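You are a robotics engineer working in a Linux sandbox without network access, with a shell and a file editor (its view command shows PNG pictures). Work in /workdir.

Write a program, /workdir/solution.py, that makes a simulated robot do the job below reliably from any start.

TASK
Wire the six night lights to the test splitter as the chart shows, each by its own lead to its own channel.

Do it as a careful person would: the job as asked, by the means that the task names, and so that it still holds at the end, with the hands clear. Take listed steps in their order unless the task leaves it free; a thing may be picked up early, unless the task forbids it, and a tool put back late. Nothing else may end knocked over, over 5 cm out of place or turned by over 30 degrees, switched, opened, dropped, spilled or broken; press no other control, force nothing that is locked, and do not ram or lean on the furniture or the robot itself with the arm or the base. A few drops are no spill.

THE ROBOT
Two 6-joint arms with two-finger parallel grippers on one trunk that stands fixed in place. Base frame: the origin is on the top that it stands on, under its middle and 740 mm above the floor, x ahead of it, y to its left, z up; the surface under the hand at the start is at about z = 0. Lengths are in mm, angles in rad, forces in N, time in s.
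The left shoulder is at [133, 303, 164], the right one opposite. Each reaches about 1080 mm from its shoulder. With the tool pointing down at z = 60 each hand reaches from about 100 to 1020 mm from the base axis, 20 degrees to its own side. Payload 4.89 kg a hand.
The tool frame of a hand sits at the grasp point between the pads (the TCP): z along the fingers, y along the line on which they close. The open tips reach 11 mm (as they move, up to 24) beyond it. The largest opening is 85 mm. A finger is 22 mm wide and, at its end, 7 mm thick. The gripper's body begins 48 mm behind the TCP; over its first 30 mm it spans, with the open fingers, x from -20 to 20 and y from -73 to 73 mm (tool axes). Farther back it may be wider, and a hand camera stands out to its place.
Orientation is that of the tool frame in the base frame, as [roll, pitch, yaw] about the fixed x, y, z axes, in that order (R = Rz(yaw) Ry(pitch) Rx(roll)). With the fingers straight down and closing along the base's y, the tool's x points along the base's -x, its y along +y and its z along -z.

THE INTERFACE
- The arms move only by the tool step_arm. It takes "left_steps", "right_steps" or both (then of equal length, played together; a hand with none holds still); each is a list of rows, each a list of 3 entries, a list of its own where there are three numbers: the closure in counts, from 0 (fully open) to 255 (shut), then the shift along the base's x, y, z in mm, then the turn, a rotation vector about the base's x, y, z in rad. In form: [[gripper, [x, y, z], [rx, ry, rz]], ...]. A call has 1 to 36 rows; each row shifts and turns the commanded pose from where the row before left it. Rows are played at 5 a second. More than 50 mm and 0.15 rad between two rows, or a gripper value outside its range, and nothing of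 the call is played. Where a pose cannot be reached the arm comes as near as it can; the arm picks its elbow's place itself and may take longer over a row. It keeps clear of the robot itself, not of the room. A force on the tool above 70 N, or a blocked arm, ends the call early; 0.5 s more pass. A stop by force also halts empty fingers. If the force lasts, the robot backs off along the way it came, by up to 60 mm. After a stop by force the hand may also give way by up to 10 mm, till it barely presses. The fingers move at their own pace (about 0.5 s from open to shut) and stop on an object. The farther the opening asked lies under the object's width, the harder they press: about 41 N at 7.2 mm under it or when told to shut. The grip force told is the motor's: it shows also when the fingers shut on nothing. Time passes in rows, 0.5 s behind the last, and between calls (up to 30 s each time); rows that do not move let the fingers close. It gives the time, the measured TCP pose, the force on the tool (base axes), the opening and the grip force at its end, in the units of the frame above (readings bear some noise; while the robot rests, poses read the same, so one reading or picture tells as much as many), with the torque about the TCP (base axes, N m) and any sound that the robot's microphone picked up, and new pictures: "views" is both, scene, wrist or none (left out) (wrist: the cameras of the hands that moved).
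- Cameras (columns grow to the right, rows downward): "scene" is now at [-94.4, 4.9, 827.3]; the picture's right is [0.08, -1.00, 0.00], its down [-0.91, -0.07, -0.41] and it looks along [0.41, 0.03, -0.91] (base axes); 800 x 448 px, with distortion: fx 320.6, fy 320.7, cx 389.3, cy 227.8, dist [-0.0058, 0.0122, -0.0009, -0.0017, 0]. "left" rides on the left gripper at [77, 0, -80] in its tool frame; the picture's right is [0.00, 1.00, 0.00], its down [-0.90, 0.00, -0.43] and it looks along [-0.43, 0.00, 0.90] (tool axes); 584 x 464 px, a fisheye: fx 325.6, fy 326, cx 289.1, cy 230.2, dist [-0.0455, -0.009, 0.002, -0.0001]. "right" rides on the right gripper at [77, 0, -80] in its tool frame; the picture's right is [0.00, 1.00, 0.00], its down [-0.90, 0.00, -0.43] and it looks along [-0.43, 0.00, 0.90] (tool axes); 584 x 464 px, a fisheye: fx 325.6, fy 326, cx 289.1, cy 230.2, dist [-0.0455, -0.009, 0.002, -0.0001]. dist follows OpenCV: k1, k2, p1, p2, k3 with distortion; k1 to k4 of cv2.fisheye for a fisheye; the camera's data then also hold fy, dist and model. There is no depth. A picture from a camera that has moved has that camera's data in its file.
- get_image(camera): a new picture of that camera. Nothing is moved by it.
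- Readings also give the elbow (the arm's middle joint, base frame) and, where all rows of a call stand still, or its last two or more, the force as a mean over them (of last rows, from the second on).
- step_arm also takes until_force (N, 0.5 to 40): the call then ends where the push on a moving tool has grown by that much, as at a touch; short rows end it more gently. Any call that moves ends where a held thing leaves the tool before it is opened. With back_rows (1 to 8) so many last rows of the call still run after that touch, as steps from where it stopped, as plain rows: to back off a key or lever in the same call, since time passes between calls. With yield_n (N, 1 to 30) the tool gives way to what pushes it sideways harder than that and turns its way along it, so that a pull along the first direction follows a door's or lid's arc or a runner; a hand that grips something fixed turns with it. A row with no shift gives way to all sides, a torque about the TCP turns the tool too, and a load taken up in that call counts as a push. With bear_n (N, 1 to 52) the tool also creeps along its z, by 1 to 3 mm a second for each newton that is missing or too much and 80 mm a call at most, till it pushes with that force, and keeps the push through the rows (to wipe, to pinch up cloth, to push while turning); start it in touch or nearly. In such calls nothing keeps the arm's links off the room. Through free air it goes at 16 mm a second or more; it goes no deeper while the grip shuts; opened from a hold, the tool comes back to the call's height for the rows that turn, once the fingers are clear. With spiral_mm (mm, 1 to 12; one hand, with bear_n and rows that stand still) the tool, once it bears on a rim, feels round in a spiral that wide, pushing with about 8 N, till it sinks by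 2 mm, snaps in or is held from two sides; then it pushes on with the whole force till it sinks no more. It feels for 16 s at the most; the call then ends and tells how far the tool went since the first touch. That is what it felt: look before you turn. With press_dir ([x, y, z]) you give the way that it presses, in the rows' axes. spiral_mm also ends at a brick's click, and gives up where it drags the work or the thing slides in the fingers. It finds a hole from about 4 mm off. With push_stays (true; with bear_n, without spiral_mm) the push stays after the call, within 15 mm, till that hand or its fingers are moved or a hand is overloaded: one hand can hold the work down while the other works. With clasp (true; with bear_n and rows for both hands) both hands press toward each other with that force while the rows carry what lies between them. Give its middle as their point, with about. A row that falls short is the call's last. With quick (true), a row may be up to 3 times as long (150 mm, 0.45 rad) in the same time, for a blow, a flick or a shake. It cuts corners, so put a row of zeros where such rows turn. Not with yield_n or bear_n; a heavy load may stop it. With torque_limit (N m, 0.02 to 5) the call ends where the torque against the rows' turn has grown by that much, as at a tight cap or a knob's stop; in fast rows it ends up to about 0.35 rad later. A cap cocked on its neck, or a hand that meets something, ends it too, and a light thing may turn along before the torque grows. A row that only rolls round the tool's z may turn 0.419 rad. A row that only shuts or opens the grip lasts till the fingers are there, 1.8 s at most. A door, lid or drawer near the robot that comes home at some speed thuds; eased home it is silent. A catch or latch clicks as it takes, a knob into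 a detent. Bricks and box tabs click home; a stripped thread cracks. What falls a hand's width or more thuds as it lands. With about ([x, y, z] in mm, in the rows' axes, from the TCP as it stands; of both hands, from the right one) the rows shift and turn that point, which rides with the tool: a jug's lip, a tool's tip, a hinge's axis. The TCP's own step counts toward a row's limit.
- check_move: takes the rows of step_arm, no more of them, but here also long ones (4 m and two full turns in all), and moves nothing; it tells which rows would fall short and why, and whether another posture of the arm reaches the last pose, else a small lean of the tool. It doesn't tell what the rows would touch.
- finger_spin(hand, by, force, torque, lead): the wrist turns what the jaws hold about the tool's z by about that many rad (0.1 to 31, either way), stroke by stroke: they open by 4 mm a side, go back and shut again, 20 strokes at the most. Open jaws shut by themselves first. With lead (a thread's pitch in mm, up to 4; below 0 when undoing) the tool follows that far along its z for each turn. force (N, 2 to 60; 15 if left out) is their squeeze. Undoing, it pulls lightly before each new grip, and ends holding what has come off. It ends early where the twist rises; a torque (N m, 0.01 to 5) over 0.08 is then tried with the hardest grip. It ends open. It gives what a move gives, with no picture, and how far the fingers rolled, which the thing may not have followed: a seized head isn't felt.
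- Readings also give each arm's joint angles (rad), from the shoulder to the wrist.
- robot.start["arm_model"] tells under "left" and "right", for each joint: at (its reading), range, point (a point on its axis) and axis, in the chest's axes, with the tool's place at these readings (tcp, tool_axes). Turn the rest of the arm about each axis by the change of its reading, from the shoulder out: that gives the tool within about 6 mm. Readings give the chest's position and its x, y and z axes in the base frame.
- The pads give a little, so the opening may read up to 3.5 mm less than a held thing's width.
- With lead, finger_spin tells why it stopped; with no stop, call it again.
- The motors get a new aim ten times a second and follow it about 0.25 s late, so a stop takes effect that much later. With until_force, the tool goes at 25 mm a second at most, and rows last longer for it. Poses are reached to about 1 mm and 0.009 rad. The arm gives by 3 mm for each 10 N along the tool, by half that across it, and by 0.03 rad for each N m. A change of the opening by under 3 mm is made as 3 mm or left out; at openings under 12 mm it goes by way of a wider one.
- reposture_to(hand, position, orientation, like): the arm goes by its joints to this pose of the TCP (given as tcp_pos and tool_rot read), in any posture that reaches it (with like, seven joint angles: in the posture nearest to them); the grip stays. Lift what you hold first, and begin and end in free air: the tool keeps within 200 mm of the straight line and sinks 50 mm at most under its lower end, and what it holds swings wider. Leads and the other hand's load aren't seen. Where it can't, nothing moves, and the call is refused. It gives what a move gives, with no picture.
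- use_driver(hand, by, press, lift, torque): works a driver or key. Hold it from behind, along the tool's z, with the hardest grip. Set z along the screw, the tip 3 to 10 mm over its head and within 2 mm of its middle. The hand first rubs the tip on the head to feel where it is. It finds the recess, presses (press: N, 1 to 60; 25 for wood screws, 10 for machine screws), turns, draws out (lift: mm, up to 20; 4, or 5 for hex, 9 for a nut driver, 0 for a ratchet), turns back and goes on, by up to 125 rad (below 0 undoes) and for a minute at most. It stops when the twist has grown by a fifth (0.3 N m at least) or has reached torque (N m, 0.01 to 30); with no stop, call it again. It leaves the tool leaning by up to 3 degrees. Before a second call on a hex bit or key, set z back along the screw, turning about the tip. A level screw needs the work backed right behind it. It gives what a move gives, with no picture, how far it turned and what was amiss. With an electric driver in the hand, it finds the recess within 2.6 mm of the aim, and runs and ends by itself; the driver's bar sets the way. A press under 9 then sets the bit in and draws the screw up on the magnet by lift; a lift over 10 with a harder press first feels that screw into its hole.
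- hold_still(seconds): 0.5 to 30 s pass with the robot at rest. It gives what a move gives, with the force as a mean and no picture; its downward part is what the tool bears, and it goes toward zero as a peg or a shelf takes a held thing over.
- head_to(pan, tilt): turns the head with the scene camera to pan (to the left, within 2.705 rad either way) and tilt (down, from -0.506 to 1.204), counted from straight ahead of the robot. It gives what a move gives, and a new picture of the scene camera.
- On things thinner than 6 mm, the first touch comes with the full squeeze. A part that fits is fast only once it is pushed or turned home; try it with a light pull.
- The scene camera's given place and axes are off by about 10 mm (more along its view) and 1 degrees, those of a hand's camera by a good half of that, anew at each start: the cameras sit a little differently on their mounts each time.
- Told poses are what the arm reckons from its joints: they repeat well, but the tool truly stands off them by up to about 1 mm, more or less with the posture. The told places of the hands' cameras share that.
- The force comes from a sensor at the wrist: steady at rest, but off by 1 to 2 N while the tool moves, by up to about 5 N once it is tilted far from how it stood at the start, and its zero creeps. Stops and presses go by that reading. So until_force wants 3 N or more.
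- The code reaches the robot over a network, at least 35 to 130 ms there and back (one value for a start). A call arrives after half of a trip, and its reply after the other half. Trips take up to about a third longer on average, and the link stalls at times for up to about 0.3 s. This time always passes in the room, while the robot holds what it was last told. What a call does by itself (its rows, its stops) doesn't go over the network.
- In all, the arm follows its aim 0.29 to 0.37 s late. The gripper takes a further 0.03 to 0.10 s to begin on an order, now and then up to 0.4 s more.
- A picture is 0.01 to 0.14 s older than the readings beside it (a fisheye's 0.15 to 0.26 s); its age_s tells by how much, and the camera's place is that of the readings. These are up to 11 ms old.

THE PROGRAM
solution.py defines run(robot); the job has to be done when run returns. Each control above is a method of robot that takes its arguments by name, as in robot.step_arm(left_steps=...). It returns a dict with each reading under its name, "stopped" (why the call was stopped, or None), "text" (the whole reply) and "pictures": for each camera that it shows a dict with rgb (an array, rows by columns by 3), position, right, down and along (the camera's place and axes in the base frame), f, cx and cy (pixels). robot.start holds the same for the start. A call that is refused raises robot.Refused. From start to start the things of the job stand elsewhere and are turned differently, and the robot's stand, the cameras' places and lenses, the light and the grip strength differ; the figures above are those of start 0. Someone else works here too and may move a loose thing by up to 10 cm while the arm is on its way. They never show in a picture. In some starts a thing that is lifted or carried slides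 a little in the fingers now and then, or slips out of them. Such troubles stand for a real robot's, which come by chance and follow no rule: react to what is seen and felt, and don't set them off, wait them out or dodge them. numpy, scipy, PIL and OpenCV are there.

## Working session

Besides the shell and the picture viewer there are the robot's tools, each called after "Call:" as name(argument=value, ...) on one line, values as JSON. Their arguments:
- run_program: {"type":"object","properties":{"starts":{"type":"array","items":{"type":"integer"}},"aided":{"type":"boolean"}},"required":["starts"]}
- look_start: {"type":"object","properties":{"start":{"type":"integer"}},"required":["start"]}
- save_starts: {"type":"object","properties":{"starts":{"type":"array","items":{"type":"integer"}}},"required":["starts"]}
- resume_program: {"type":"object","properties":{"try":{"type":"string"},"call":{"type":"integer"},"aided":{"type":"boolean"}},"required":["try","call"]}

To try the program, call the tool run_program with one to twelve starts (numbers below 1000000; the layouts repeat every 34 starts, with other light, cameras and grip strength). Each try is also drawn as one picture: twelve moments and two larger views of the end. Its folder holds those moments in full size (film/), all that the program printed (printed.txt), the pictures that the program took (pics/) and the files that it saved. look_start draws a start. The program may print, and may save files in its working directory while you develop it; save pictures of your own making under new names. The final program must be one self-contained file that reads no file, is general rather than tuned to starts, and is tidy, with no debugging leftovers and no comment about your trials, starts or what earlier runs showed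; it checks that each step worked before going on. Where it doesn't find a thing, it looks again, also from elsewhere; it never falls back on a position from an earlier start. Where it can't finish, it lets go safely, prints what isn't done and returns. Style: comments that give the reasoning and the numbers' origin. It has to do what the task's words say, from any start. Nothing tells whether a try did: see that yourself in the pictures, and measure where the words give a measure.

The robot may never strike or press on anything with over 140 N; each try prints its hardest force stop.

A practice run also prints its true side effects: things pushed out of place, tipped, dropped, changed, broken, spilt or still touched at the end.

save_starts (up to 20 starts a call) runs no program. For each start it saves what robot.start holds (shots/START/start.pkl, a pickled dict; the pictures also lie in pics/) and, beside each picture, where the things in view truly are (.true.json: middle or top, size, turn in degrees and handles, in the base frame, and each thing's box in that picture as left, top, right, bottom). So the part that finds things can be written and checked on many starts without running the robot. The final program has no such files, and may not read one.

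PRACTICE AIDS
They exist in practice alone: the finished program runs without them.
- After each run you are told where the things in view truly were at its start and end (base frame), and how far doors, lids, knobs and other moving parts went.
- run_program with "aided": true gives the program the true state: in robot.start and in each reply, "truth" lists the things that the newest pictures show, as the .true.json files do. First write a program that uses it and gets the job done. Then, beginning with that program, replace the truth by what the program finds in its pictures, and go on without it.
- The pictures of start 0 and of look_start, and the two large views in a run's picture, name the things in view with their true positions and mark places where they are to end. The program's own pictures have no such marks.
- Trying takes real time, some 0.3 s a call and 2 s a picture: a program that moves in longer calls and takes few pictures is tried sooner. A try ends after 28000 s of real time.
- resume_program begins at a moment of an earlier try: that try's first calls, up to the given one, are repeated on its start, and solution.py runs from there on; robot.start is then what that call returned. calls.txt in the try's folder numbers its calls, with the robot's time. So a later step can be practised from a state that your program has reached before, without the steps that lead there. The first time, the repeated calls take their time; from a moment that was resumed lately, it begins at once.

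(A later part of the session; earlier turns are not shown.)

```bash
cd /workdir; awk '/^#81 /,/^#282 /' runs/024_start134/log.txt | grep -E 'plan|next_lead|PRINT|find_plugs|check| PIC' | grep -v "find_plugs.*\(yellow\|blue\|black\)" | sed -E 's/ F\[.*\] w/ w/' | cut -c1-190 | head -120
```

```text
#81 228.8s work_fingers<take r [225.  396.2  27.9] w16.7 PIC inhand[-2.   0.1 24.8] tilt90
#85 262.6s feel<sight_socket<plug_in r [397.5 352.5  54.8] w16.7 uf8 tip[-12.15  -0.03   0.18] rot[ 0.1 -0.2  0.1] PIC inhand[-2.1 -0.6 25.9] tilt92
#93 276.3s move<look_from<scan<survey r [345.2 229.5 280.5] w85.3 PIC
   = find_plugs  -> [<red flat [117. 679.] 102 s0.79 err[-2.6,1.2,2] z6> <red round [157. 686.] 100 s0.79 err[-2.5,0.6,0] z6>]
   = find_plugs  -> [<green flat [306. 125.] -7 s0.68> <green round [352. 478.] 84 s0.81>]
   = find_plugs  -> [<white round [150. 161.] -113 s0.73 err[2.0,-0.9,-1] z6>]
   = next_lead  -> black
#94 285.5s move<park<give_way_to<find_way<plan r [ 450.6 -644.8  379.9] w85.3
   = plan  -> <left black round ->6 at [264.1 717.5  25.5] yaw 96 tilt 0 open 20.0 shift -2.5 cost 2.0>
#98 290.4s move<look_from<scan<close_in l [265.2 718.2 110.3] w85.3 PIC
   = plan  -> <left black round ->6 at [265.7 720.   25.5] yaw 96 tilt 0 open 20.0 shift -2.5 cost 0.0>
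#103 295.8s work_fingers<take l [265.5 720.5  26.1] w11.6 PIC inhand[-3.5  0.2 20.1] tilt90
#106 308.0s feel<sight_socket<plug_in l [405.2 768.4  53. ] w11.6 uf8 tip[-13.11   0.3   -0.2 ] rot[-0.3  0.1  0.4] PIC inhand[-2.8 -0.3 20. ] tilt90
#114 320.9s move<look_from<scan<survey l [343.8 650.1 279.7] w85.3 PIC
   = find_plugs  -> []
   = find_plugs  -> [<green flat [361. 504.] 72 s0.78> <green round [306. 125.] -7 s0.62>]
   = find_plugs  -> []
   = next_lead  -> white
   = plan  -> <left white round ->10 at [151.4 163.8  25.5] yaw -113 tilt 0 open 20.0 shift -2.5 cost 0.0>
#118 327.9s move<look_from<scan<close_in l [151.2 164.6 110.6] w85.3 PIC
   = find_plugs  -> [<white round [366.   2.] -163 s0.69 err[61.1,260.1,-49] z6>]
   = plan  -> <left white flat ->5 at [428.2 352.6  52.5] yaw 0 tilt 0 open 22.0 shift -2.5 cost 14.0 land [188. 194.] tc6.7>
#122 333.3s move<look_from<close_in l [428.4 352.2 110.4] w85.3 PIC
PRINT Trying again: a finger came down on something.
#127 339.9s move<look_from<scan<survey l [345.2 230.3 279.5] w85.3 PIC
   = find_plugs  -> []
   = find_plugs  -> [<green flat [313. 147.] -12 s0.76> <green round [360. 509.] 73 s0.79>]
   = find_plugs  -> []
   = find_plugs  -> []
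   = next_lead  -> blue
   = plan  -> <left blue flat ->0 at [360.  270.   25.5] yaw 114 tilt 0 open 25.0 shift -2.5 cost 0.0 land [293. 739.] tc2.4>
#131 346.9s move<look_from<scan<close_in l [359.8 269.6 109.4] w85.3 PIC
   = plan  -> <left blue flat ->0 at [363.2 269.9  25.5] yaw 115 tilt 0 open 25.0 shift -2.5 cost 0.0 land [293. 739.] tc2.4>
#136 352.9s work_fingers<take l [363.3 269.8  26.4] w16.7 PIC inhand[-4.9  0.2 20.4] tilt90
#140 398.6s feel<sight_socket<plug_in l [406.4 508.1  52.9] w17.3 uf8 tip[-12.11   0.36  -0.25] rot[-0.3 -0.2  0. ] PIC inhand[-4.5  0.  20.9] tilt90
#148 411.1s move<look_from<scan<survey l [344.1 649.8 279.6] w84.8 PIC
   = find_plugs  -> []
   = find_plugs  -> [<red round [155. 689.] 100 s0.56 err[-0.1,1.8,0] z6>]
   = find_plugs  -> [<green flat [360. 503.] 73 s0.72> <green round [313. 147.] -12 s0.67>]
   = find_plugs  -> []
   = find_plugs  -> []
#150 414.8s move<look_from<scan<survey l [343.2 500.1 280.2] w84.8 PIC
   = find_plugs  -> []
   = find_plugs  -> []
   = find_plugs  -> [<green flat [360. 503.] 73 s0.78> <green round [311. 148.] -11 s0.79>]
   = find_plugs  -> []
   = find_plugs  -> [<white round [407.   5.] -10 s0.63 err[41.8,296.2,104] z6>]
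#152 418.4s move<look_from<scan<survey l [344.6 359.1 279.7] w84.8 PIC
   = find_plugs  -> []
   = find_plugs  -> [<red round [155. 687.] 102 s0.55 err[-1.2,2.6,2] z6>]
   = find_plugs  -> [<green flat [314. 146.] -11 s0.75> <green round [360. 505.] 73 s0.83>]
   = find_plugs  -> []
   = find_plugs  -> []
   = next_lead  -> blue
#154 422.9s move<look_from<scan<survey<close_in l [343.3 651.2 279.8] w84.8 PIC
   = find_plugs  -> []
#156 425.6s move<look_from<scan<survey<close_in l [343.6 499.6 280.3] w84.8 PIC
   = find_plugs  -> []
#158 428.1s move<look_from<scan<survey<close_in l [344.5 359.6 279.9] w84.8 PIC
   = find_plugs  -> []
#160 431.2s move<look_from<scan<survey<close_in l [223.8 579.9 279.4] w84.8 PIC
   = plan  -> <left blue round ->8 at [257.5 735.1  25.5] yaw 64 tilt 0 open 20.0 shift -2.5 cost 0.0>
#164 435.0s move<look_from<scan<close_in l [257.  735.3 110.4] w84.8 PIC
   = plan  -> <left blue round ->8 at [260.  734.9  25.5] yaw 63 tilt 0 open 20.0 shift -2.5 cost 0.0>
#169 440.4s work_fingers<take l [259.7 734.6  25.6] w11.6 PIC inhand[-4.2 -0.5 19.6] tilt90
#172 455.1s feel<sight_socket<plug_in l [406.  582.8  53.1] w11.6 uf8 tip[-12.02   0.62   0.86] rot[ 0.1 -0.4 -0.1] PIC inhand[-3.9  0.2 19.1] tilt91
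#180 468.1s move<look_from<scan<survey l [343.3 650.4 279.8] w85.3 PIC
   = find_plugs  -> []
   = find_plugs  -> [<green round [361. 504.] 72 s0.74>]
   = find_plugs  -> []
   = find_plugs  -> []
   = next_lead  -> yellow
   = plan  -> <left yellow round ->9 at [226.5 117.3  25.5] yaw -103 tilt 0 open 20.0 shift -2.5 cost 0.0>
#184 473.8s move<look_from<scan<close_in l [226.3 117.5 110.2] w85.3 PIC
   = plan  -> <left yellow round ->9 at [228.3 115.6  25.5] yaw -102 tilt 0 open 20.0 shift -2.5 cost 0.0>
#189 480.1s work_fingers<take l [228.3 115.2  25.9] w11.9 PIC inhand[-3.1  0.3 19.9] tilt90
#192 496.1s feel<sight_socket<plug_in l [408.1 278.   52.2] w11.9 uf8 tip[-11.73   0.1   -0.77] rot[ 0.4 -0.1  0.4] PIC inhand[-2.9 -0.1 19.2] tilt90
#198 505.2s move<look_from<scan<survey l [344.3 229.8 280.9] w85.3 PIC
   = find_plugs  -> []
   = find_plugs  -> [<green flat [313. 149.] -10 s0.78> <green round [360. 508.] 73 s0.81>]
   = find_plugs  -> []
   = next_lead  -> white
   = plan  -> <left white flat ->5 at [428.  352.6  52.5] yaw 0 tilt 0 open 22.0 shift -2.5 cost 16.5 land [222.  75.] tc4.7>
#202 508.6s move<look_from<close_in l [427.9 353.2 109.5] w85.3 PIC
#205 513.0s work_fingers<take l [427.8 352.5  55.6] w17.3 PIC inhand[-3.1  0.5 22.6] tilt90
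#210 553.3s feel<sight_socket<plug_in l [406.9 352.7  55.4] w16.7 uf8 tip[-11.94  -0.02  -0.25] rot[-0.2 -0.1  0.1] PIC inhand[-3.1  0.4 24.4] tilt90
#218 565.8s move<look_from<scan<survey l [344.  230.7 279.9] w85.3 PIC
   = find_plugs  -> []
   = find_plugs  -> [<green flat [315. 151.] -9 s0.76> <green round [360. 507.] 73 s0.82>]
   = find_plugs  -> []
#220 568.5s move<look_from<scan<survey l [343.1 359.9 279.9] w85.3 PIC
   = find_plugs  -> []
   = find_plugs  -> [<green flat [360. 505.] 73 s0.80> <green round [315. 152.] -6 s0.78>]
   = find_plugs  -> []
#222 571.1s move<look_from<scan<survey l [343.5 500.3 280.1] w85.3 PIC
   = find_plugs  -> []
   = find_plugs  -> [<green flat [361. 505.] 73 s0.73> <green round [316. 151.] -6 s0.81>]
   = find_plugs  -> [<white round [415.   4.] -8 s0.69 err[41.4,217.0,95] z6>]
   = next_lead  -> white
   = plan  -> <left white flat ->5 at [427.4 352.7  52.5] yaw 0 tilt 0 open 22.0 shift -2.5 cost 16.5 land [ 46. 162.] tc6.5>
#226 574.9s move<look_from<close_in l [427.3 352.8 109.4] w85.3 PIC
#229 579.2s work_fingers<take l [427.3 352.5  55.5] w17.3 PIC inhand[-3.6 -0.4 22.5] tilt90
#234 623.0s feel<sight_socket<plug_in l [406.6 352.7  56.5] w16.7 uf8 tip[-11.81   0.13   0.88] rot[-0.  -0.   0.3] PIC inhand[-4.4  0.3 23.5] tilt94
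#242 635.7s move<look_from<scan<survey l [343.6 230.4 279.9] w84.8 PIC
   = find_plugs  -> []
   = find_plugs  -> [<green flat [315. 155.] -4 s0.75> <green round [360. 508.] 73 s0.82>]
   = find_plugs  -> []
#244 638.5s move<look_from<scan<survey l [343.3 359.7 280.4] w84.8 PIC
   = find_plugs  -> []
   = find_plugs  -> [<green flat [360. 505.] 73 s0.80> <green round [316. 156.] -1 s0.77>]
   = find_plugs  -> []
#246 641.4s move<look_from<scan<survey l [343.3 500.1 279.9] w84.8 PIC
   = find_plugs  -> []
   = find_plugs  -> [<green flat [359. 501.] 73 s0.74> <green round [316. 156.] -1 s0.80>]
   = find_plugs  -> []
   = next_lead  -> white
#248 644.8s move<look_from<scan<survey<close_in l [343.6 230.7 279.8] w84.8 PIC
   = find_plugs  -> []
#250 647.2s move<look_from<scan<survey<close_in l [343.1 359.6 280.3] w84.8 PIC
   = find_plugs  -> []
```

```bash
cd /workdir && ls && wc -l src/*.py && cat src/a_head.py src/f_mat.py
```

```text
old
pics
runs
shots
solution.py
src
start0
tools
v
  134 src/a_head.py
   29 src/b_rail.py
   57 src/c_mount.py
   65 src/d_sockets.py
   45 src/e_chart.py
  194 src/f_mat.py
  198 src/m_arm.py
  136 src/n_holds.py
  241 src/o_bench.py
  419 src/p_job.py
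   97 src/z_dev.py
 1615 total
"""Wire six night lights to the test splitter as the chart shows.

The head camera finds the rail with the splitter and reads the chart.  Then, lead by lead, a hand
takes one plug, lifts the lead clear of the heap, lays it out again so that the other plug lands
in the open, and pushes the held plug in till it snaps.  The other plug follows.  Where no plug
can go straight to its socket, the lead is first moved by a plug or by its cord.  At the end all
twelve sockets are looked at once more.

Lengths are in mm, forces in N and angles in rad, in the base frame unless said otherwise.
The sizes of the rail, the plugs and the fingers were measured in hand-camera pictures.
"""
import collections
import functools
import itertools

import cv2
import numpy as np
from scipy import ndimage
from scipy.optimize import least_squares, linear_sum_assignment
from scipy.spatial.transform import Rotation

# The rail, in its own frame: u runs to the left from the splitter's middle and d from the
# sockets' common front face toward the robot.
PORT_U = 31.0 * (2.5 - np.arange(6))             # channels 1 to 6
LIGHT_U = np.array([338.0, 245.0, 152.0, -152.0, -245.0, -338.0])
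SOCKET_U, SOCKET_Z = np.concatenate([PORT_U, LIGHT_U]), 33.0
RAIL_HALF, RAIL_TOP = 382.0, 57.0                # the splitter is the rail's highest block
FIGURE_D, FIGURE_TOP = -36.0, 130.0              # the lights' flat figures stand behind the face

# A plug, along its axis from the middle of its body.
BODY_HALF, TIP_END, SLEEVE_END = 13.5, 22.5, -23.5
PLUG_WIDTH = {"flat": 17.0, "round": 12.0}
PLUG_HEIGHT = {"flat": 11.0, "round": 12.0}
SLEEVE_WIDTH, CORD_RADIUS, CORD_LENGTH = 8.0, 2.0, 385.0

# The fingers.  Nearly shut, their tips reach farthest beyond the TCP.
FINGER_HALF, FINGER_THICK, FINGER_REACH, FULL_OPENING = 11.0, 7.0, 23.7, 85.0
EMPTY, MORE_THAN_CORD = 0.9, 5.0                 # they read 0 on nothing, 1 to 3 mm on a cord, 6 on a sleeve

UP = np.array([0.0, 0.0, 1.0])


def heading(yaw):
    return np.array([np.cos(yaw), np.sin(yaw), 0.0])


def beside(yaw):
    return np.array([-np.sin(yaw), np.cos(yaw), 0.0])


def wrap(angle):
    return (angle + np.pi) % (2 * np.pi) - np.pi


def norm(vectors):
    return np.linalg.norm(vectors, axis=-1)


def sample(image, pixels):
    """Bilinear values of a float image at an array of (column, row) pairs."""
    pixels = np.asarray(pixels, np.float32)
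    flat = pixels.reshape(-1, 2)
    grid = np.resize(flat, (len(flat) // 1024 + 1, 1024, 2))     # remap wants sides under 32767
    values = cv2.remap(image, grid[..., 0], grid[..., 1], cv2.INTER_LINEAR)
    return values.reshape(-1, *image.shape[2:])[:len(flat)].reshape(pixels.shape[:-1] + image.shape[2:])


class View:
    """A picture with its camera; mount is the correction (shift, turn) in the camera's axes."""

    def __init__(self, picture, mount=np.zeros(6)):
        self.picture = picture
        self.rgb = np.asarray(picture["rgb"], np.float32)
        told = np.column_stack([picture[key] for key in ("right", "down", "along")])
        self.position = np.asarray(picture["position"], float) + told @ mount[:3]
        self.axes = told @ Rotation.from_rotvec(mount[3:]).as_matrix()
        self.focus = np.array([picture["f"], picture.get("fy", picture["f"])])
        self.centre = np.array([picture["cx"], picture["cy"]])
        self.dist = np.asarray(picture.get("dist", np.zeros(5)), float)
        self.fisheye = picture.get("model") == "fisheye"

    def project(self, points):
        x, y, z = np.moveaxis((np.asarray(points, float) - self.position) @ self.axes, -1, 0)
        k = self.dist
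        if self.fisheye:
            radius = np.maximum(np.hypot(x, y), 1e-9)
            angle = np.minimum(np.arctan2(radius, z), 1.5)       # the lens formula folds back beyond
            square = angle * angle
            scale = angle * (1 + square * (k[0] + square * (k[1] + square * (k[2] + square * k[3])))) / radius
            x, y = x * scale, y * scale
        else:
            x, y = x / np.maximum(z, 1.0), y / np.maximum(z, 1.0)
            square = x * x + y * y
            scale = 1 + square * (k[0] + square * (k[1] + square * k[4]))
            x, y = (x * scale + 2 * k[2] * x * y + k[3] * (square + 2 * x * x),
                    y * scale + 2 * k[3] * x * y + k[2] * (square + 2 * y * y))
        return np.stack([x, y], -1) * self.focus + self.centre

    def colours(self, points):
        return sample(self.rgb, self.project(points))

    def slide_to_height(self, points, z):
        """Where the lines of sight through these points reach the height z."""
        rays = np.asarray(points, float) - self.position
        return self.position + rays * ((z - self.position[2]) / rays[..., 2:])


class Rail:
    """The rail's place: the middle of the splitter's front foot, and the way into the sockets."""

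    def __init__(self, x, y, yaw):
        self.origin, self.yaw, self.sightings = np.array([x, y, 0.0]), yaw, {}

    def point(self, u, d, z):
        u, d, z = (np.asarray(value, float)[..., None] for value in (u, d, z))
        return self.origin + u * beside(self.yaw) - d * heading(self.yaw) + z * UP

    def local(self, points):
        offset = np.asarray(points, float) - self.origin
        return offset @ beside(self.yaw), -offset @ heading(self.yaw)

    def moved(self, u, d, turn=0.0):
        return Rail(*self.point(u, d, 0)[:2], self.yaw + turn)

    def settle(self, sightings):
        """Fit the rail to all sockets seen so far; new ones come as {socket: (place, its likely error)}."""
        self.sightings.update(sightings)
        places, errors = map(np.array, zip(*self.sightings.values()))
        along = SOCKET_U[list(self.sightings)]
        *self.origin[:2], self.yaw = least_squares(
            lambda trial: ((Rail(*trial).point(along, 0, SOCKET_Z) - places) / errors[:, None]).ravel(),
            [*self.origin[:2], self.yaw], loss="soft_l1").x


MAT_U, MAT_D = np.arange(-450.0, 530.0), np.arange(0.0, 440.0)    # all that a lead can be pushed to
PLUG_Z = 6.0              # the axis of a plug that lies on the table
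# What a lead adds to the mat's log(red / green) and log(blue / green); shadows change neither.
TINTS = {"red": (0.75, -0.12), "yellow": (0.22, -0.8), "green": (-0.45, -0.45), "blue": (-0.27, 0.35)}


def ramp(values, low, high):
    return np.clip((values - low) / (high - low), 0, 1)


def cells(rail, points):
    """Points as (column, row) of the unrolled mat."""
    u, d = rail.local(points)
    return np.stack([u - MAT_U[0], d - MAT_D[0]], -1)


def paint(canvas, corners):
    """Fill the convex hull of some (column, row) points, to a sixteenth of a pixel."""
    hull = cv2.convexHull(np.round(np.asarray(corners) * 16).astype(np.int32))
    return cv2.fillConvexPoly(canvas, hull, 1, cv2.LINE_8, 4)


def prism(centre, yaw, back, front, width, height, rounded):
    """The corners of a level box or cylinder that runs from back to front along yaw."""
    angles = np.arange(12) * np.pi / 6
    ring = np.stack([np.cos(angles), np.sin(angles)], 1) if rounded else np.array([[1, 1], [1, -1], [-1, -1], [-1, 1]])
    ring = ring[:, :1] * beside(yaw) * width / 2 + ring[:, 1:] * UP * height / 2
    return centre + np.concatenate([ring + back * heading(yaw), ring + front * heading(yaw)])


def plug_parts(kind, centre, yaw):
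    """Body, sleeve with the cord's first 5 mm, and metal tip."""
    rounded = kind == "round"
    return (prism(centre, yaw, -BODY_HALF, BODY_HALF, PLUG_WIDTH[kind], PLUG_HEIGHT[kind], rounded),
            np.concatenate([prism(centre, yaw, -BODY_HALF, -BODY_HALF, SLEEVE_WIDTH, SLEEVE_WIDTH, True),
                            prism(centre, yaw, SLEEVE_END - 5, SLEEVE_END, 4, 4, True)]),
            prism(centre, yaw, BODY_HALF, TIP_END, *((5.5, 5.5) if rounded else (13, 5)), rounded))


def sharp_edged(share, light):
    """Less the parts that fade out softly, as light between two shadows does.  A lead's edge is 4 % a mm or more."""
    parts, _ = ndimage.label(share > 0.3, np.ones((3, 3)))
    rim = (parts > 0) & ~ndimage.binary_erosion(parts)
    votes = np.sign(ndimage.gaussian_gradient_magnitude(light, 1.0) - 0.03) * rim
    return share * (np.bincount(parts.ravel(), votes.ravel()) >= 0)[parts]


class Plug:
    """score tells how well its outline fits; flatness, how much better as a flat plug than as a round one."""

    def __init__(self, kind, centre, yaw, score=1.0):
        self.kind, self.centre, self.yaw, self.score, self.flatness = kind, centre, yaw, score, 0.0


class Mat:
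    """The table before the rail as one hand picture shows it, unrolled at 1 mm a pixel.

    shares[colour] tells how much of each pixel is that lead.  What the picture doesn't show is
    taken from an earlier mat, if one is given.
    """

    def __init__(self, view, rail, finger_tips, earlier=None):
        self.view, self.rail = view, rail
        points = rail.point(MAT_U[None], MAT_D[:, None], PLUG_Z)
        pixels = view.project(points)
        tips = view.project(finger_tips)
        between = np.abs(pixels[..., 0] - tips[:, 0].mean()) < 0.36 * np.ptp(tips[:, 0])
        self.seen = ((pixels > 2).all(-1) & (pixels[..., 0] < view.rgb.shape[1] - 3)
                     & (norm(pixels - view.centre) < 0.94 * view.focus[0])       # the fisheye's bright circle
                     & (pixels[..., 1] < tips[:, 1].min() - 5 + 90 * between)
                     & (norm(points - view.position) < 1.9 * view.position[2])   # steeper than 32 degrees
                     & (MAT_D[:, None] > 5))
        planes = log_colour(sample(view.rgb, pixels))
        coarse, known = planes[::4, ::4], self.seen[::4, ::4, None].astype(np.float32)
        blur = functools.partial(ndimage.gaussian_filter, sigma=(6, 6, 0))
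        filler = blur(coarse * known) / (blur(known) + 1e-9)
        # Over 52 mm, three plugs' widths, the median is the bare mat with its shadows.
        bare = cv2.resize(ndimage.median_filter(np.where(known, coarse, filler), (13, 13, 1)), self.seen.shape[::-1])
        light, tint = (planes - bare)[..., 0], (planes - bare)[..., 1:]
        strength = norm(tint)
        self.shares = {}
        for colour, typical in TINTS.items():
            along = tint @ typical / norm(typical)
            share = ramp(along / norm(typical), 0.2, 0.6) * ramp(along / (strength + 1e-6), 0.8, 0.9)
            # Glare pales a flat plug's top, so between its rims a faint tint will do.
            within = cv2.morphologyEx(share, cv2.MORPH_CLOSE, cv2.getStructuringElement(cv2.MORPH_ELLIPSE, (15, 15)))
            self.shares[colour] = np.maximum(share, within * ramp(along / norm(typical), 0.2, 0.35))
        # Black and white are greys: a little warmer than the bluish mat, and darker or lighter.
        grey = 1 - ramp(cv2.dilate(strength, np.ones((3, 3))), 0.24, 0.34)
        warmth = np.clip(cv2.GaussianBlur(tint[..., 0] - tint[..., 1], (0, 0), 1.0), -0.2, 0.15)
        self.shares["black"] = grey * ramp(2 * warmth - light, 0.35, 0.7) * ramp(-light, 0.1, 0.2)
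        headroom = np.clip((np.log(261) - bare[..., 0]) / 0.4, 0.4, 1)           # white clips on a bright mat
        white = grey * ramp((2 * warmth + light) / headroom, 0.17, 0.37) * ramp(light, -0.08, 0.02)
        self.shares["white"] = sharp_edged(white * self.seen, planes[..., 0])
        for colour, share in self.shares.items():
            self.shares[colour] = np.float32(np.where(self.seen, share, earlier.shares[colour] if earlier else 0))
        self.known = self.seen | (earlier.known if earlier else False)
        # Anything under 3 mm wide or 70 square mm is a halo, a speck or a shadow's edge, not a cord.
        clutter = cv2.morphologyEx(np.max(list(self.shares.values()), axis=0), cv2.MORPH_OPEN,
                                   cv2.getStructuringElement(cv2.MORPH_CROSS, (3, 3)))
        parts, _ = ndimage.label(clutter > 0.3, np.ones((3, 3)))
        self.clutter = clutter * (np.bincount(parts.ravel())[parts] > 70)

    def outline(self, corners):
        """The cells in which these points of the room show."""
        return cells(self.rail, self.view.slide_to_height(corners, PLUG_Z))

    def match(self, colour, kind, centre, yaw, reach):
        """The best fit of a plug's outline at this yaw, within reach of centre: score, place."""
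        size = 36
        corner = np.floor(cells(self.rail, centre)) - size
        fine = [paint(np.zeros((6 * size,) * 2, np.float32), (self.outline(part) - corner) * 3 + 1)
                for part in plug_parts(kind, centre, yaw)]
        body, sleeve, tip = (cv2.resize(part, (2 * size,) * 2, interpolation=cv2.INTER_AREA) for part in fine)
        shape = np.maximum(body, sleeve)
        near = cv2.dilate(np.maximum(shape, tip), cv2.getStructuringElement(cv2.MORPH_ELLIPSE, (9, 9)))
        weights = np.where(shape > 0, 2 * shape - 1, -near)
        if colour not in TINTS:                   # the tip's metal may look black or white
            weights *= 1 - 0.9 * tip * (1 - shape)
        patch = cv2.warpAffine(self.shares[colour], np.column_stack([np.eye(2), reach - corner]),
                               (2 * (size + reach),) * 2)
        gain = cv2.matchTemplate(patch, weights, cv2.TM_CCORR)
        # What the outline holds, less what lies around it and less half of what it lacks.
        score = (gain + 0.5 * cv2.matchTemplate(patch - 1, shape, cv2.TM_CCORR)) / shape.sum()
        row, column = np.array(ndimage.center_of_mass(np.maximum(score - score.max() + 0.03, 0))) - reach
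        return score.max(), centre + column * beside(self.rail.yaw) - row * heading(self.rail.yaw)

    def plugs(self, colour):
        """All that looks like a plug of this colour, the best first."""
        thick = cv2.GaussianBlur(self.shares[colour], (0, 0), 5.0)
        found = []
        while len(found) < 5 and thick.max() > 0.45:              # a cord alone reaches about 0.33
            row, column = np.unravel_index(thick.argmax(), thick.shape)
            centre = self.rail.point(MAT_U[column], MAT_D[row], PLUG_Z)
            fits = []
            for kind in PLUG_WIDTH:
                score, place, yaw = max(((*self.match(colour, kind, centre, yaw, 10), yaw)
                                         for yaw in np.radians(np.arange(0, 360, 12))), key=lambda fit: fit[0])
                turns = yaw + np.radians(np.arange(-10, 11, 2))
                scores = np.array([self.match(colour, kind, place, turn, 3)[0] for turn in turns])
                yaw = np.average(turns, weights=np.maximum(scores - scores.max() + 0.02, 0))
                score, place = self.match(colour, kind, place, yaw, 3)
                fits.append(Plug(kind, place, wrap(yaw), score))
            found.append(max(fits, key=lambda plug: plug.score))
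            found[-1].flatness = fits[0].score - fits[1].score
            cv2.circle(thick, (int(column), int(row)), 7, 0, -1)
            thick *= 1 - paint(np.zeros_like(thick), self.outline(
                prism(found[-1].centre, found[-1].yaw, SLEEVE_END, TIP_END, PLUG_WIDTH[found[-1].kind] + 4, 12, False)))
        return sorted(found, key=lambda plug: -plug.score)

    def strands(self, colour):
        """Points about 8 mm apart on the bare stretches of a cord, each with the cord's yaw there."""
        share = self.shares[colour]
        parts, _ = ndimage.label(cv2.GaussianBlur(share, (0, 0), 1.0) > 0.35)
        rows, mixed, columns = (ndimage.gaussian_filter(share, 2.0, order=order) for order in ((2, 0), (1, 1), (0, 2)))
        # A 4 mm ridge curves by -0.12 across and not at all along; a plug is flat on top.
        spread = np.hypot(columns - rows, 2 * mixed)
        ridge = np.where((np.bincount(parts.ravel())[parts] > 150) & (parts > 0)
                         & (cv2.GaussianBlur(share, (0, 0), 5.0) < 0.4), spread - rows - columns, 0) / 2
        found = []
        while ridge.max() > 0.07 and len(found) < 60:
            row, column = np.unravel_index(ridge.argmax(), ridge.shape)
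            cv2.circle(ridge, (int(column), int(row)), 8, 0, -1)
            slope = np.arctan2(2 * mixed[row, column], columns[row, column] - rows[row, column]) / 2
            found.append((self.view.slide_to_height(self.rail.point(MAT_U[column], MAT_D[row], PLUG_Z), CORD_RADIUS),
                          self.rail.yaw + np.pi / 2 + slope))
        return found

    def distance(self, colours):
        """Each cell's distance from these leads."""
        leads = np.minimum(sum(self.shares[colour] for colour in colours), self.clutter)
        return cv2.distanceTransform((leads < 0.5).astype(np.uint8), cv2.DIST_L2, 3)

    def room(self, colour):
        """Each cell's distance from the other leads; unseen ones count as half good."""
        room = self.distance(set(self.shares) - {colour})
        return np.where(self.known, room, np.minimum(room, 25))

    def filled(self, colour, socket):
        """Whether this colour shows where the sleeve of a plug in this socket would.

        The bodies stand so close that a black one is hard to tell from the shade between them.
        """
        points = self.rail.point(SOCKET_U[socket] + np.arange(-5, 6), np.arange(30, 44)[:, None], SOCKET_Z)
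        return sample(self.shares[colour], self.outline(points)).max(1).mean() > 0.6

    def in_the_way(self, point, yaw, width, opening):
        """The area of lead under two fingers that come down beside a thing, and close on it."""
        along, across = np.mgrid[-FINGER_HALF - 1:FINGER_HALF + 1.1, width / 2 + 2.5:opening / 2 + FINGER_THICK + 1.1]
        return sum(np.sum(sample(self.clutter, cells(self.rail, point + along[..., None] * heading(yaw)
                                                     + side * across[..., None] * beside(yaw))) > 0.5)
                   for side in (1, -1))
```

```bash
cd /workdir && cat src/m_arm.py src/n_holds.py
```

```text
ROW_SHIFT, ROW_TURN, MAX_ROWS = 48.0, 0.14, 36   # just under what one call of step_arm takes
SETTLE_ROWS = 2           # a hand picture is 0.2 s old, and the arm 0.3 s late
# From the arm model: the wrist is 242 mm behind the TCP and runs 134 mm beside the plane of two
# links that reach 817 mm together, and 100 mm beyond their end.
WRIST_BACK, WRIST_OFFSET, LINKS, WRIST_BEYOND, SHOULDER_Z = 242.0, 134.0, 817.0, 100.0, 164.0
WRIST_TURN = np.radians(173)                     # either way; the last joint ends at 175 degrees
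GIVE = 0.45               # mm that hand and plug give way, at most, for each newton of a level push
# From check_move, by the TCP's height: the least radius about its own base at which the wrist clears
# the shoulder, and about the other arm's base when that is parked.  Also the place of the trunk's post.
INNER_REACH, OTHER_ARM = ((25, 100, 300, 400), (260, 215, 200, 150)), ((110, 300), (120, 195))
KEEP_OFF_BASE, TRUNK = 290.0, np.array([-90.0, 0.0, 0.0])
PARK_RADIUS, PARK_Z = 450.0, 380.0               # the fingers then pass over the 300 mm high charts
PARK_AZIMUTH = {"left": np.radians(140), "right": np.radians(-30)}   # on the right, a wall may be near


class Setback(Exception):
    """A step didn't go as planned."""


def tool_axes(yaw, tilt):
    """Fingers down and the camera behind a plug that points along yaw; tilt leans the hand back."""
    return Rotation.from_euler("yz", [np.pi - tilt, yaw])


def pose(point, yaw, tilt=0.0):
    return np.array([*point, yaw, tilt])


def at_height(target, z):
    return pose([*target[:2], z], *target[3:])


class Arm:
    def __init__(self, robot, hand):
        self.robot, self.hand = robot, hand
        self.base = np.array([*robot.start["arm_model"][hand]["point"][0][:2], 0.0])
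        self.grip, self.parked, self.heard = 0, False, collections.Counter()
        self.mount, self.mount_fit, self.finger_pictures = np.zeros(6), 0.0, [robot.start["pictures"][hand]]
        self.read(robot.start)

    def read(self, reply):
        self.reply = reply
        self.point = np.array(reply[self.hand + "_tcp_pos"], float)
        self.axes = Rotation.from_euler("xyz", reply[self.hand + "_tool_rot"])
        self.force = np.array(reply[self.hand + "_ft_force"], float)
        self.width = reply[self.hand + "_width"]
        self.heard.update({sound: str(reply.get("heard")).count(sound) for sound in ("snap", "pop")})

    def view(self):
        """The last picture.  Those with open fingers also serve to find the camera's seat."""
        picture = self.reply["pictures"][self.hand]
        if self.mount_fit < 0.85 and self.width > FULL_OPENING - 1:
            self.finger_pictures.append(picture)
            self.mount, self.mount_fit = find_mount(self.finger_pictures, self.point, self.axes)
        return View(picture, self.mount)

    def finger_tips(self):
        return self.point + self.axes.apply([[FINGER_HALF, side * FULL_OPENING / 2, 11] for side in (1, -1)])

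    def swing(self, point):
        """The azimuth of the arm's links when the tool is at this point."""
        x, y = point[:2] - self.base[:2]
        return np.arctan2(y, x) + np.sign(self.base[1]) * np.arcsin(min(WRIST_OFFSET / np.hypot(x, y), 1))

    def unwind(self, target):
        """The same pose, with the nearest yaw that lies within the wrist's turn."""
        swing = self.swing(target)
        return pose(target[:3], swing + np.clip(wrap(target[3] - swing), -WRIST_TURN, WRIST_TURN), target[4])

    def pose(self):
        ahead = self.axes.apply([-1, 0, 0])
        return self.unwind(pose(self.point, np.arctan2(ahead[1], ahead[0]), np.arcsin(ahead[2])))

    def shifted(self, shift):
        return self.pose() + [*shift, 0, 0]

    def may_reach(self, target, margin=0.0):
        """A quick guess from the arm's build, which also holds while it is parked."""
        wrist = target[:3] + WRIST_BACK * (np.cos(target[4]) * UP - np.sin(target[4]) * heading(target[3]))
        radius = norm(wrist[:2] - self.base[:2])
        stretch = np.hypot(np.sqrt(max(radius ** 2 - WRIST_OFFSET ** 2, 0)) - WRIST_BEYOND, wrist[2] - SHOULDER_Z)
        other_base = min(norm(point[:2] - self.base[:2] * [1, -1]) for point in (wrist, target))
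        return (radius > np.interp(target[2], *INNER_REACH) + margin and stretch < LINKS - 5 - margin
                and other_base > np.interp(target[2], *OTHER_ARM) + 2 * margin
                and norm(target[:2] - TRUNK[:2]) > 140 + margin)

    def within_reach(self, target):
        """The target, drawn toward the middle of the arm's range as far as is needed."""
        outward = (target[:3] - self.base) * [1, 1, 0]
        middle = pose(self.base + outward * PARK_RADIUS / norm(outward) + target[2] * UP, *target[3:])
        return next((step for step in np.linspace(target, middle, 40) if self.may_reach(step, 5)), middle)

    def can_reach(self, *targets):
        """Ask the robot, in rows as short as one call allows."""
        for stride in range(1, 9):
            poses = self.path(targets, stride * ROW_SHIFT, stride * ROW_TURN)
            if len(poses) <= MAX_ROWS:
                break
        try:
            return "fall short" not in self.robot.check_move(**{self.hand + "_steps": self.rows(poses)})["text"]
        except self.robot.Refused:
            return False

    def path(self, targets, step, turn=ROW_TURN):
        """Poses a row apart, on straight lines that bend only to keep off the arm's own base."""
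        poses = [self.pose()]
        for target in map(self.unwind, targets):
            line = np.linspace(poses[-1], target, 200)
            outward = line[:, :2] - self.base[:2]
            radius = norm(outward)
            least = np.minimum(KEEP_OFF_BASE, np.linspace(radius[0], radius[-1], 200))
            if norm(outward[-1] - outward[0]) > ROW_SHIFT:
                line[:, :2] = self.base[:2] + outward * np.maximum(least / radius, 1)[:, None]
            change = np.diff(line, axis=0)
            cost = np.maximum(norm(change[:, :3]) / step, norm(change[:, 3:]) / turn) + 1e-9
            cost = np.concatenate([[0], np.cumsum(cost)])
            marks = np.linspace(0, cost[-1], int(cost[-1]) + 2)[1:]
            poses.extend(np.column_stack([np.interp(marks, cost, column) for column in line.T]))
        return poses[1:]

    def rows(self, poses):
        """Rows from the measured pose.  Every move here ends unloaded, so that is the commanded one too."""
        points = np.array([self.point] + [target[:3] for target in poses])
        axes = [self.axes] + [tool_axes(*target[3:]) for target in poses]
        return [[self.grip, shift.tolist(), (after * before.inv()).as_rotvec().tolist()]
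                for shift, before, after in zip(np.diff(points, axis=0), axes, axes[1:])]

    def play(self, rows, look=False, **options):
        try:
            self.read(self.robot.step_arm(**{self.hand + "_steps": rows}, views="wrist" if look else "none", **options))
        except self.robot.Refused as refusal:
            raise Setback(f"a move was refused: {refusal}") from refusal

    def move(self, *targets, step=ROW_SHIFT, look=False, **options):
        """Go through the targets in free air."""
        for way in (targets, targets[-1:]):       # an arm that has given way to a load lands off at first
            poses = self.path(way, step)
            rows = self.rows(poses + poses[-1:] * SETTLE_ROWS * look)
            for first in range(0, len(rows), MAX_ROWS):
                self.play(rows[first:first + MAX_ROWS], look and first + MAX_ROWS >= len(rows), **options)
                if self.reply["stopped"]:
                    raise Setback(f"the {self.hand} arm was stopped: {self.reply['stopped']}")
            if norm(self.point - targets[-1][:3]) < 6:
                return
        raise Setback(f"the {self.hand} arm fell short of its aim")

    def feel(self, target, force, step, look=False, **options):
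        """Go toward the target till the push has grown by force; True if it has."""
        poses = self.path([target], step)
        self.play(self.rows(poses + poses[-1:] * SETTLE_ROWS * look)[:MAX_ROWS], look, until_force=force, **options)
        return bool(self.reply["stopped"])

    def press(self, way, length, force, **options):
        """Aim length mm along the unit vector way.  A stop at the force takes the load off; else it is done here."""
        target = self.shifted(length * way)
        if not self.feel(target, force, 1.5, **options):
            self.play([[self.grip, ((self.point - target[:3]) @ way * way).tolist(), [0, 0, 0]]])

    def push(self, yaw, slack, force, **options):
        """Push along yaw, through slack mm of free way and on till the force is there."""
        self.press(heading(yaw), slack + GIVE * force + 2, force, **options)

    def rise(self, z):
        if self.point[2] < z - 5:
            self.move(self.within_reach(at_height(self.pose(), z)), step=30)

    def set_opening(self, opening):
        """The opening that the fingers take during the next move."""
        self.grip = int(round(255 * (1 - opening / FULL_OPENING)))

    def work_fingers(self, opening):
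        self.set_opening(opening)
        self.play([[self.grip, [0, 0, 0], [0, 0, 0]]] * 2)

    def is_shut(self):
        return self.grip == 255

    def around(self, azimuth):
        """Poses at parking height on a circle about the arm's base, from here to that azimuth."""
        x, y = self.point[:2] - self.base[:2]
        start = np.arctan2(y, x)
        points = [self.base + PARK_RADIUS * heading(angle) + PARK_Z * UP
                  for angle in np.linspace(start, azimuth, int(abs(azimuth - start) / 0.6) + 2)[1:]]
        return [pose(point, self.swing(point)) for point in points]

    def park(self):
        """Out of the other arm's way and the head's view."""
        if not self.parked:
            self.move(self.within_reach(pose([*self.point[:2], PARK_Z], self.pose()[3])),
                      *self.around(PARK_AZIMUTH[self.hand]))
            self.parked = True

    def way_to(self, target):
        """The poses that lead to a target over the table, also from parking."""
        x, y = target[:2] - self.base[:2]
        return (self.around(np.arctan2(y, x))[:-1] if self.parked else []) + [target]


HOVER_Z, CARRY_Z, ARRIVAL_Z = 110.0, 90.0, 80.0  # the hand's wide parts then clear the figures
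SEATED_LENGTH = BODY_HALF - SLEEVE_END           # what stands out of a socket
# Pads 2.5 mm behind a plug's middle stay 5 mm off the face when it is home.  The other places,
# and the narrower gap, are for getting round a cord.
GRIP_SHIFTS, GRIP_GAPS = (-2.5, -6.0, -9.0, -0.5), (4.0, 2.5)
TILTS = np.radians([0, 12, 24, -12, -24])
# A lead that hangs from the hand: how high the TCP must be for the far plug to clear the table by
# 50 mm, and how far behind the TCP the cord comes down.
HANG_Z, HANG_BACK = 480.0, 42.0


def hand_outline(opening):
    """Points on the underside of the fingers, their links, the gripper's body and the camera."""
    half, points = opening / 2, []
    reach = FINGER_REACH if opening < 40 else 11
    for x, y, z in ((11, half + 7, reach), (11, half + 13, reach - 14), (11, half + 18, reach - 37),
                    (19.5, half + 14, reach - 39), (13.5, half + 32, reach - 45), (20, 73, -48), (45, 45, -80)):
        points += [[across * x, side * y, z] for across in (-1, 0, 1) for side in (-1, -0.5, 0.5, 1)]
    return np.array(points + [[x, y, -62] for x in (55, 100) for y in (-25, 0, 25)])


def is_clear(rail, seated, target, opening):
    """Whether the hand in this pose keeps 3 mm off the rail and all that stands on and by it."""
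    points = target[:3] + tool_axes(*target[3:]).apply(hand_outline(opening))
    u, d = rail.local(points)
    heights = [np.where(d < 5, 17, -9),                                        # the rail's board
               np.where(d < 3, np.where(np.abs(u) < 103, RAIL_TOP, 49), -9),   # splitter, lights' bases
               np.where((d < FIGURE_D + 10) & (np.abs(u) > 100), FIGURE_TOP, -9),
               np.where(d < CHART_D + 10, 1.7 * (CHART_D + 20 - d), -9),
               np.where(u < -RAIL_HALF - 10, 70, -9)]                          # someone else's work
    heights += [np.where((np.abs(u - SOCKET_U[socket]) < 12) & (d < SEATED_LENGTH + 5), SOCKET_Z + 6, -9)
                for socket in seated]
    return bool(np.all(points[:, 2] > np.max(heights, axis=0) + 3))


def grip_pose(point, yaw, tilt):
    """The hand about a plug's axis or a cord's at this point.

    The pads' lowest corner is 4 mm under the axis: 2 mm over the table for a plug, on it for a cord.
    """
    rise = max(point[2] - 4.2, -1) - point[2] + FINGER_REACH * np.cos(tilt) + 9 * abs(np.sin(tilt))
    return pose(point + rise * (UP - np.tan(tilt) * heading(yaw)), yaw, tilt)


def socket_pose(rail, socket, tilt, gap=0.0):
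    """The hand on a plug whose body is gap before the socket's face."""
    return grip_pose(rail.point(SOCKET_U[socket], gap + BODY_HALF - GRIP_SHIFTS[0], SOCKET_Z), rail.yaw, tilt)


def serves(arm, rail, socket, tilt=0.0):
    """Whether the arm can push a plug into this socket, let go and rise.  It can't lean over the rail."""
    return tilt >= 0 and arm.may_reach(at_height(socket_pose(rail, socket, tilt, -6), HOVER_Z))


class Spot:
    """A place to close the fingers on a lead that runs along yaw there.

    It is on a plug's body or (plug None) on the cord; kind names the nearer end.  Each finger
    comes down with this gap beside it.
    """

    def __init__(self, kind, plug, point, yaw, gap, cost):
        self.kind, self.plug, self.point, self.yaw, self.cost = kind, plug, point, yaw, cost
        self.width = PLUG_WIDTH[kind] if plug else 2 * CORD_RADIUS
        self.opening = self.width + 2 * gap


class Hold:
    """A way for one arm to take a lead at a spot, and to go on from there.

    socket is where the plug can go without a change of grip, if anywhere.  The hand goes by the
    poses of lift and then, if it lays the lead along a track, by those of the track, to end.  At
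    origin it can always put the lead back.
    """

    def __init__(self, arm, colour, spot, tilt):
        self.arm, self.colour, self.spot, self.tilt, self.socket = arm, colour, spot, tilt, None
        self.lift, self.track, self.end, self.tip = [], None, None, None
        self.cost = spot.cost + 5 * abs(tilt) + 2 * arm.parked
        self.pose = self.origin = grip_pose(spot.point, spot.yaw, tilt)
        # A leaning hand looks from along its fingers, so that the plug stays in the picture's middle.
        way_up = UP - np.tan(tilt) * heading(spot.yaw)
        self.hover = pose(self.pose[:3] + (HOVER_Z - self.pose[2]) * way_up, spot.yaw, tilt)

    def is_like(self, other):
        return (self.arm is other.arm and self.tilt == other.tilt and norm(self.spot.point - other.spot.point) < 20
                and abs(wrap(self.spot.yaw - other.spot.yaw)) < 0.6)

    def is_under_hand(self):
        here = self.arm.pose()
        return norm(here[:3] - self.hover[:3]) < 25 and abs(wrap(here[3] - self.hover[3])) < 0.4

    def kind_in_hand(self):
        """A plug reads true to 0.5 mm, so a flat one on its edge, 11 mm, doesn't pass for a round one."""
        widths = {**PLUG_WIDTH, "on edge": PLUG_HEIGHT["flat"]}
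        return next((kind for kind, width in widths.items() if abs(self.arm.width - width) < 0.55), None)

    def check(self):
        width = self.arm.width
        if not (self.kind_in_hand() == self.spot.kind if self.spot.plug else EMPTY < width < SLEEVE_WIDTH + 0.6):
            raise Setback(f"the fingers are {width} mm apart, not square on the {self.colour} lead")

    def note_tip(self):
        """Where the held plug's tip is in the tool frame.  Closing has put it midway between the pads."""
        plug, arm = self.spot.plug, self.arm
        self.tip = arm.axes.inv().apply(plug.centre + TIP_END * heading(plug.yaw) - arm.point) * [1, 0, 1]

    def tip_at(self, point, yaw, lean=0.0):
        """The pose that puts the tip there.  Leaning back by over 35 degrees, the camera would sweep the cords."""
        tilt = min(self.tilt + lean, np.radians(35))
        return pose(point - tool_axes(yaw, tilt).apply(self.tip), yaw, tilt)


class Track:
    """A curve on the table along which a hanging lead is laid, far plug first.

    From the held end it veers within 70 mm, and bends where the cord is bent from lying folded.
    end is the hand's last pose.
    """
    RUN = np.arange(10.0, CORD_LENGTH + 30, 10.0)

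    def __init__(self, end, veer, bend):
        self.end, self.cost = end, 0.0
        self.yaws = end[3] + np.pi + veer * ramp(self.RUN, 0, 70) + bend * ramp(self.RUN, 120, 280)
        steps = np.column_stack([np.cos(self.yaws), np.sin(self.yaws), 0 * self.yaws])
        self.points = end[:3] * [1, 1, 0] - 21 * heading(end[3]) + 10 * np.cumsum(steps, axis=0)

    def poses(self, arm):
        """The hand sinks as fast as it goes on, so the cord hangs straight down onto the curve."""
        points = (self.points + HANG_BACK * heading(self.end[3]) + np.outer(self.RUN + self.end[2] - 22, UP))[:3:-4]
        points = np.vstack([[*points[0, :2], HANG_Z], points])
        # Near its own base the hand leans away from it.
        leans = -0.35 * ramp(-norm(points[:, :2] - arm.base[:2]), -300, -240)
        return [pose(point, self.end[3], lean) for point, lean in zip(points, leans)]
```

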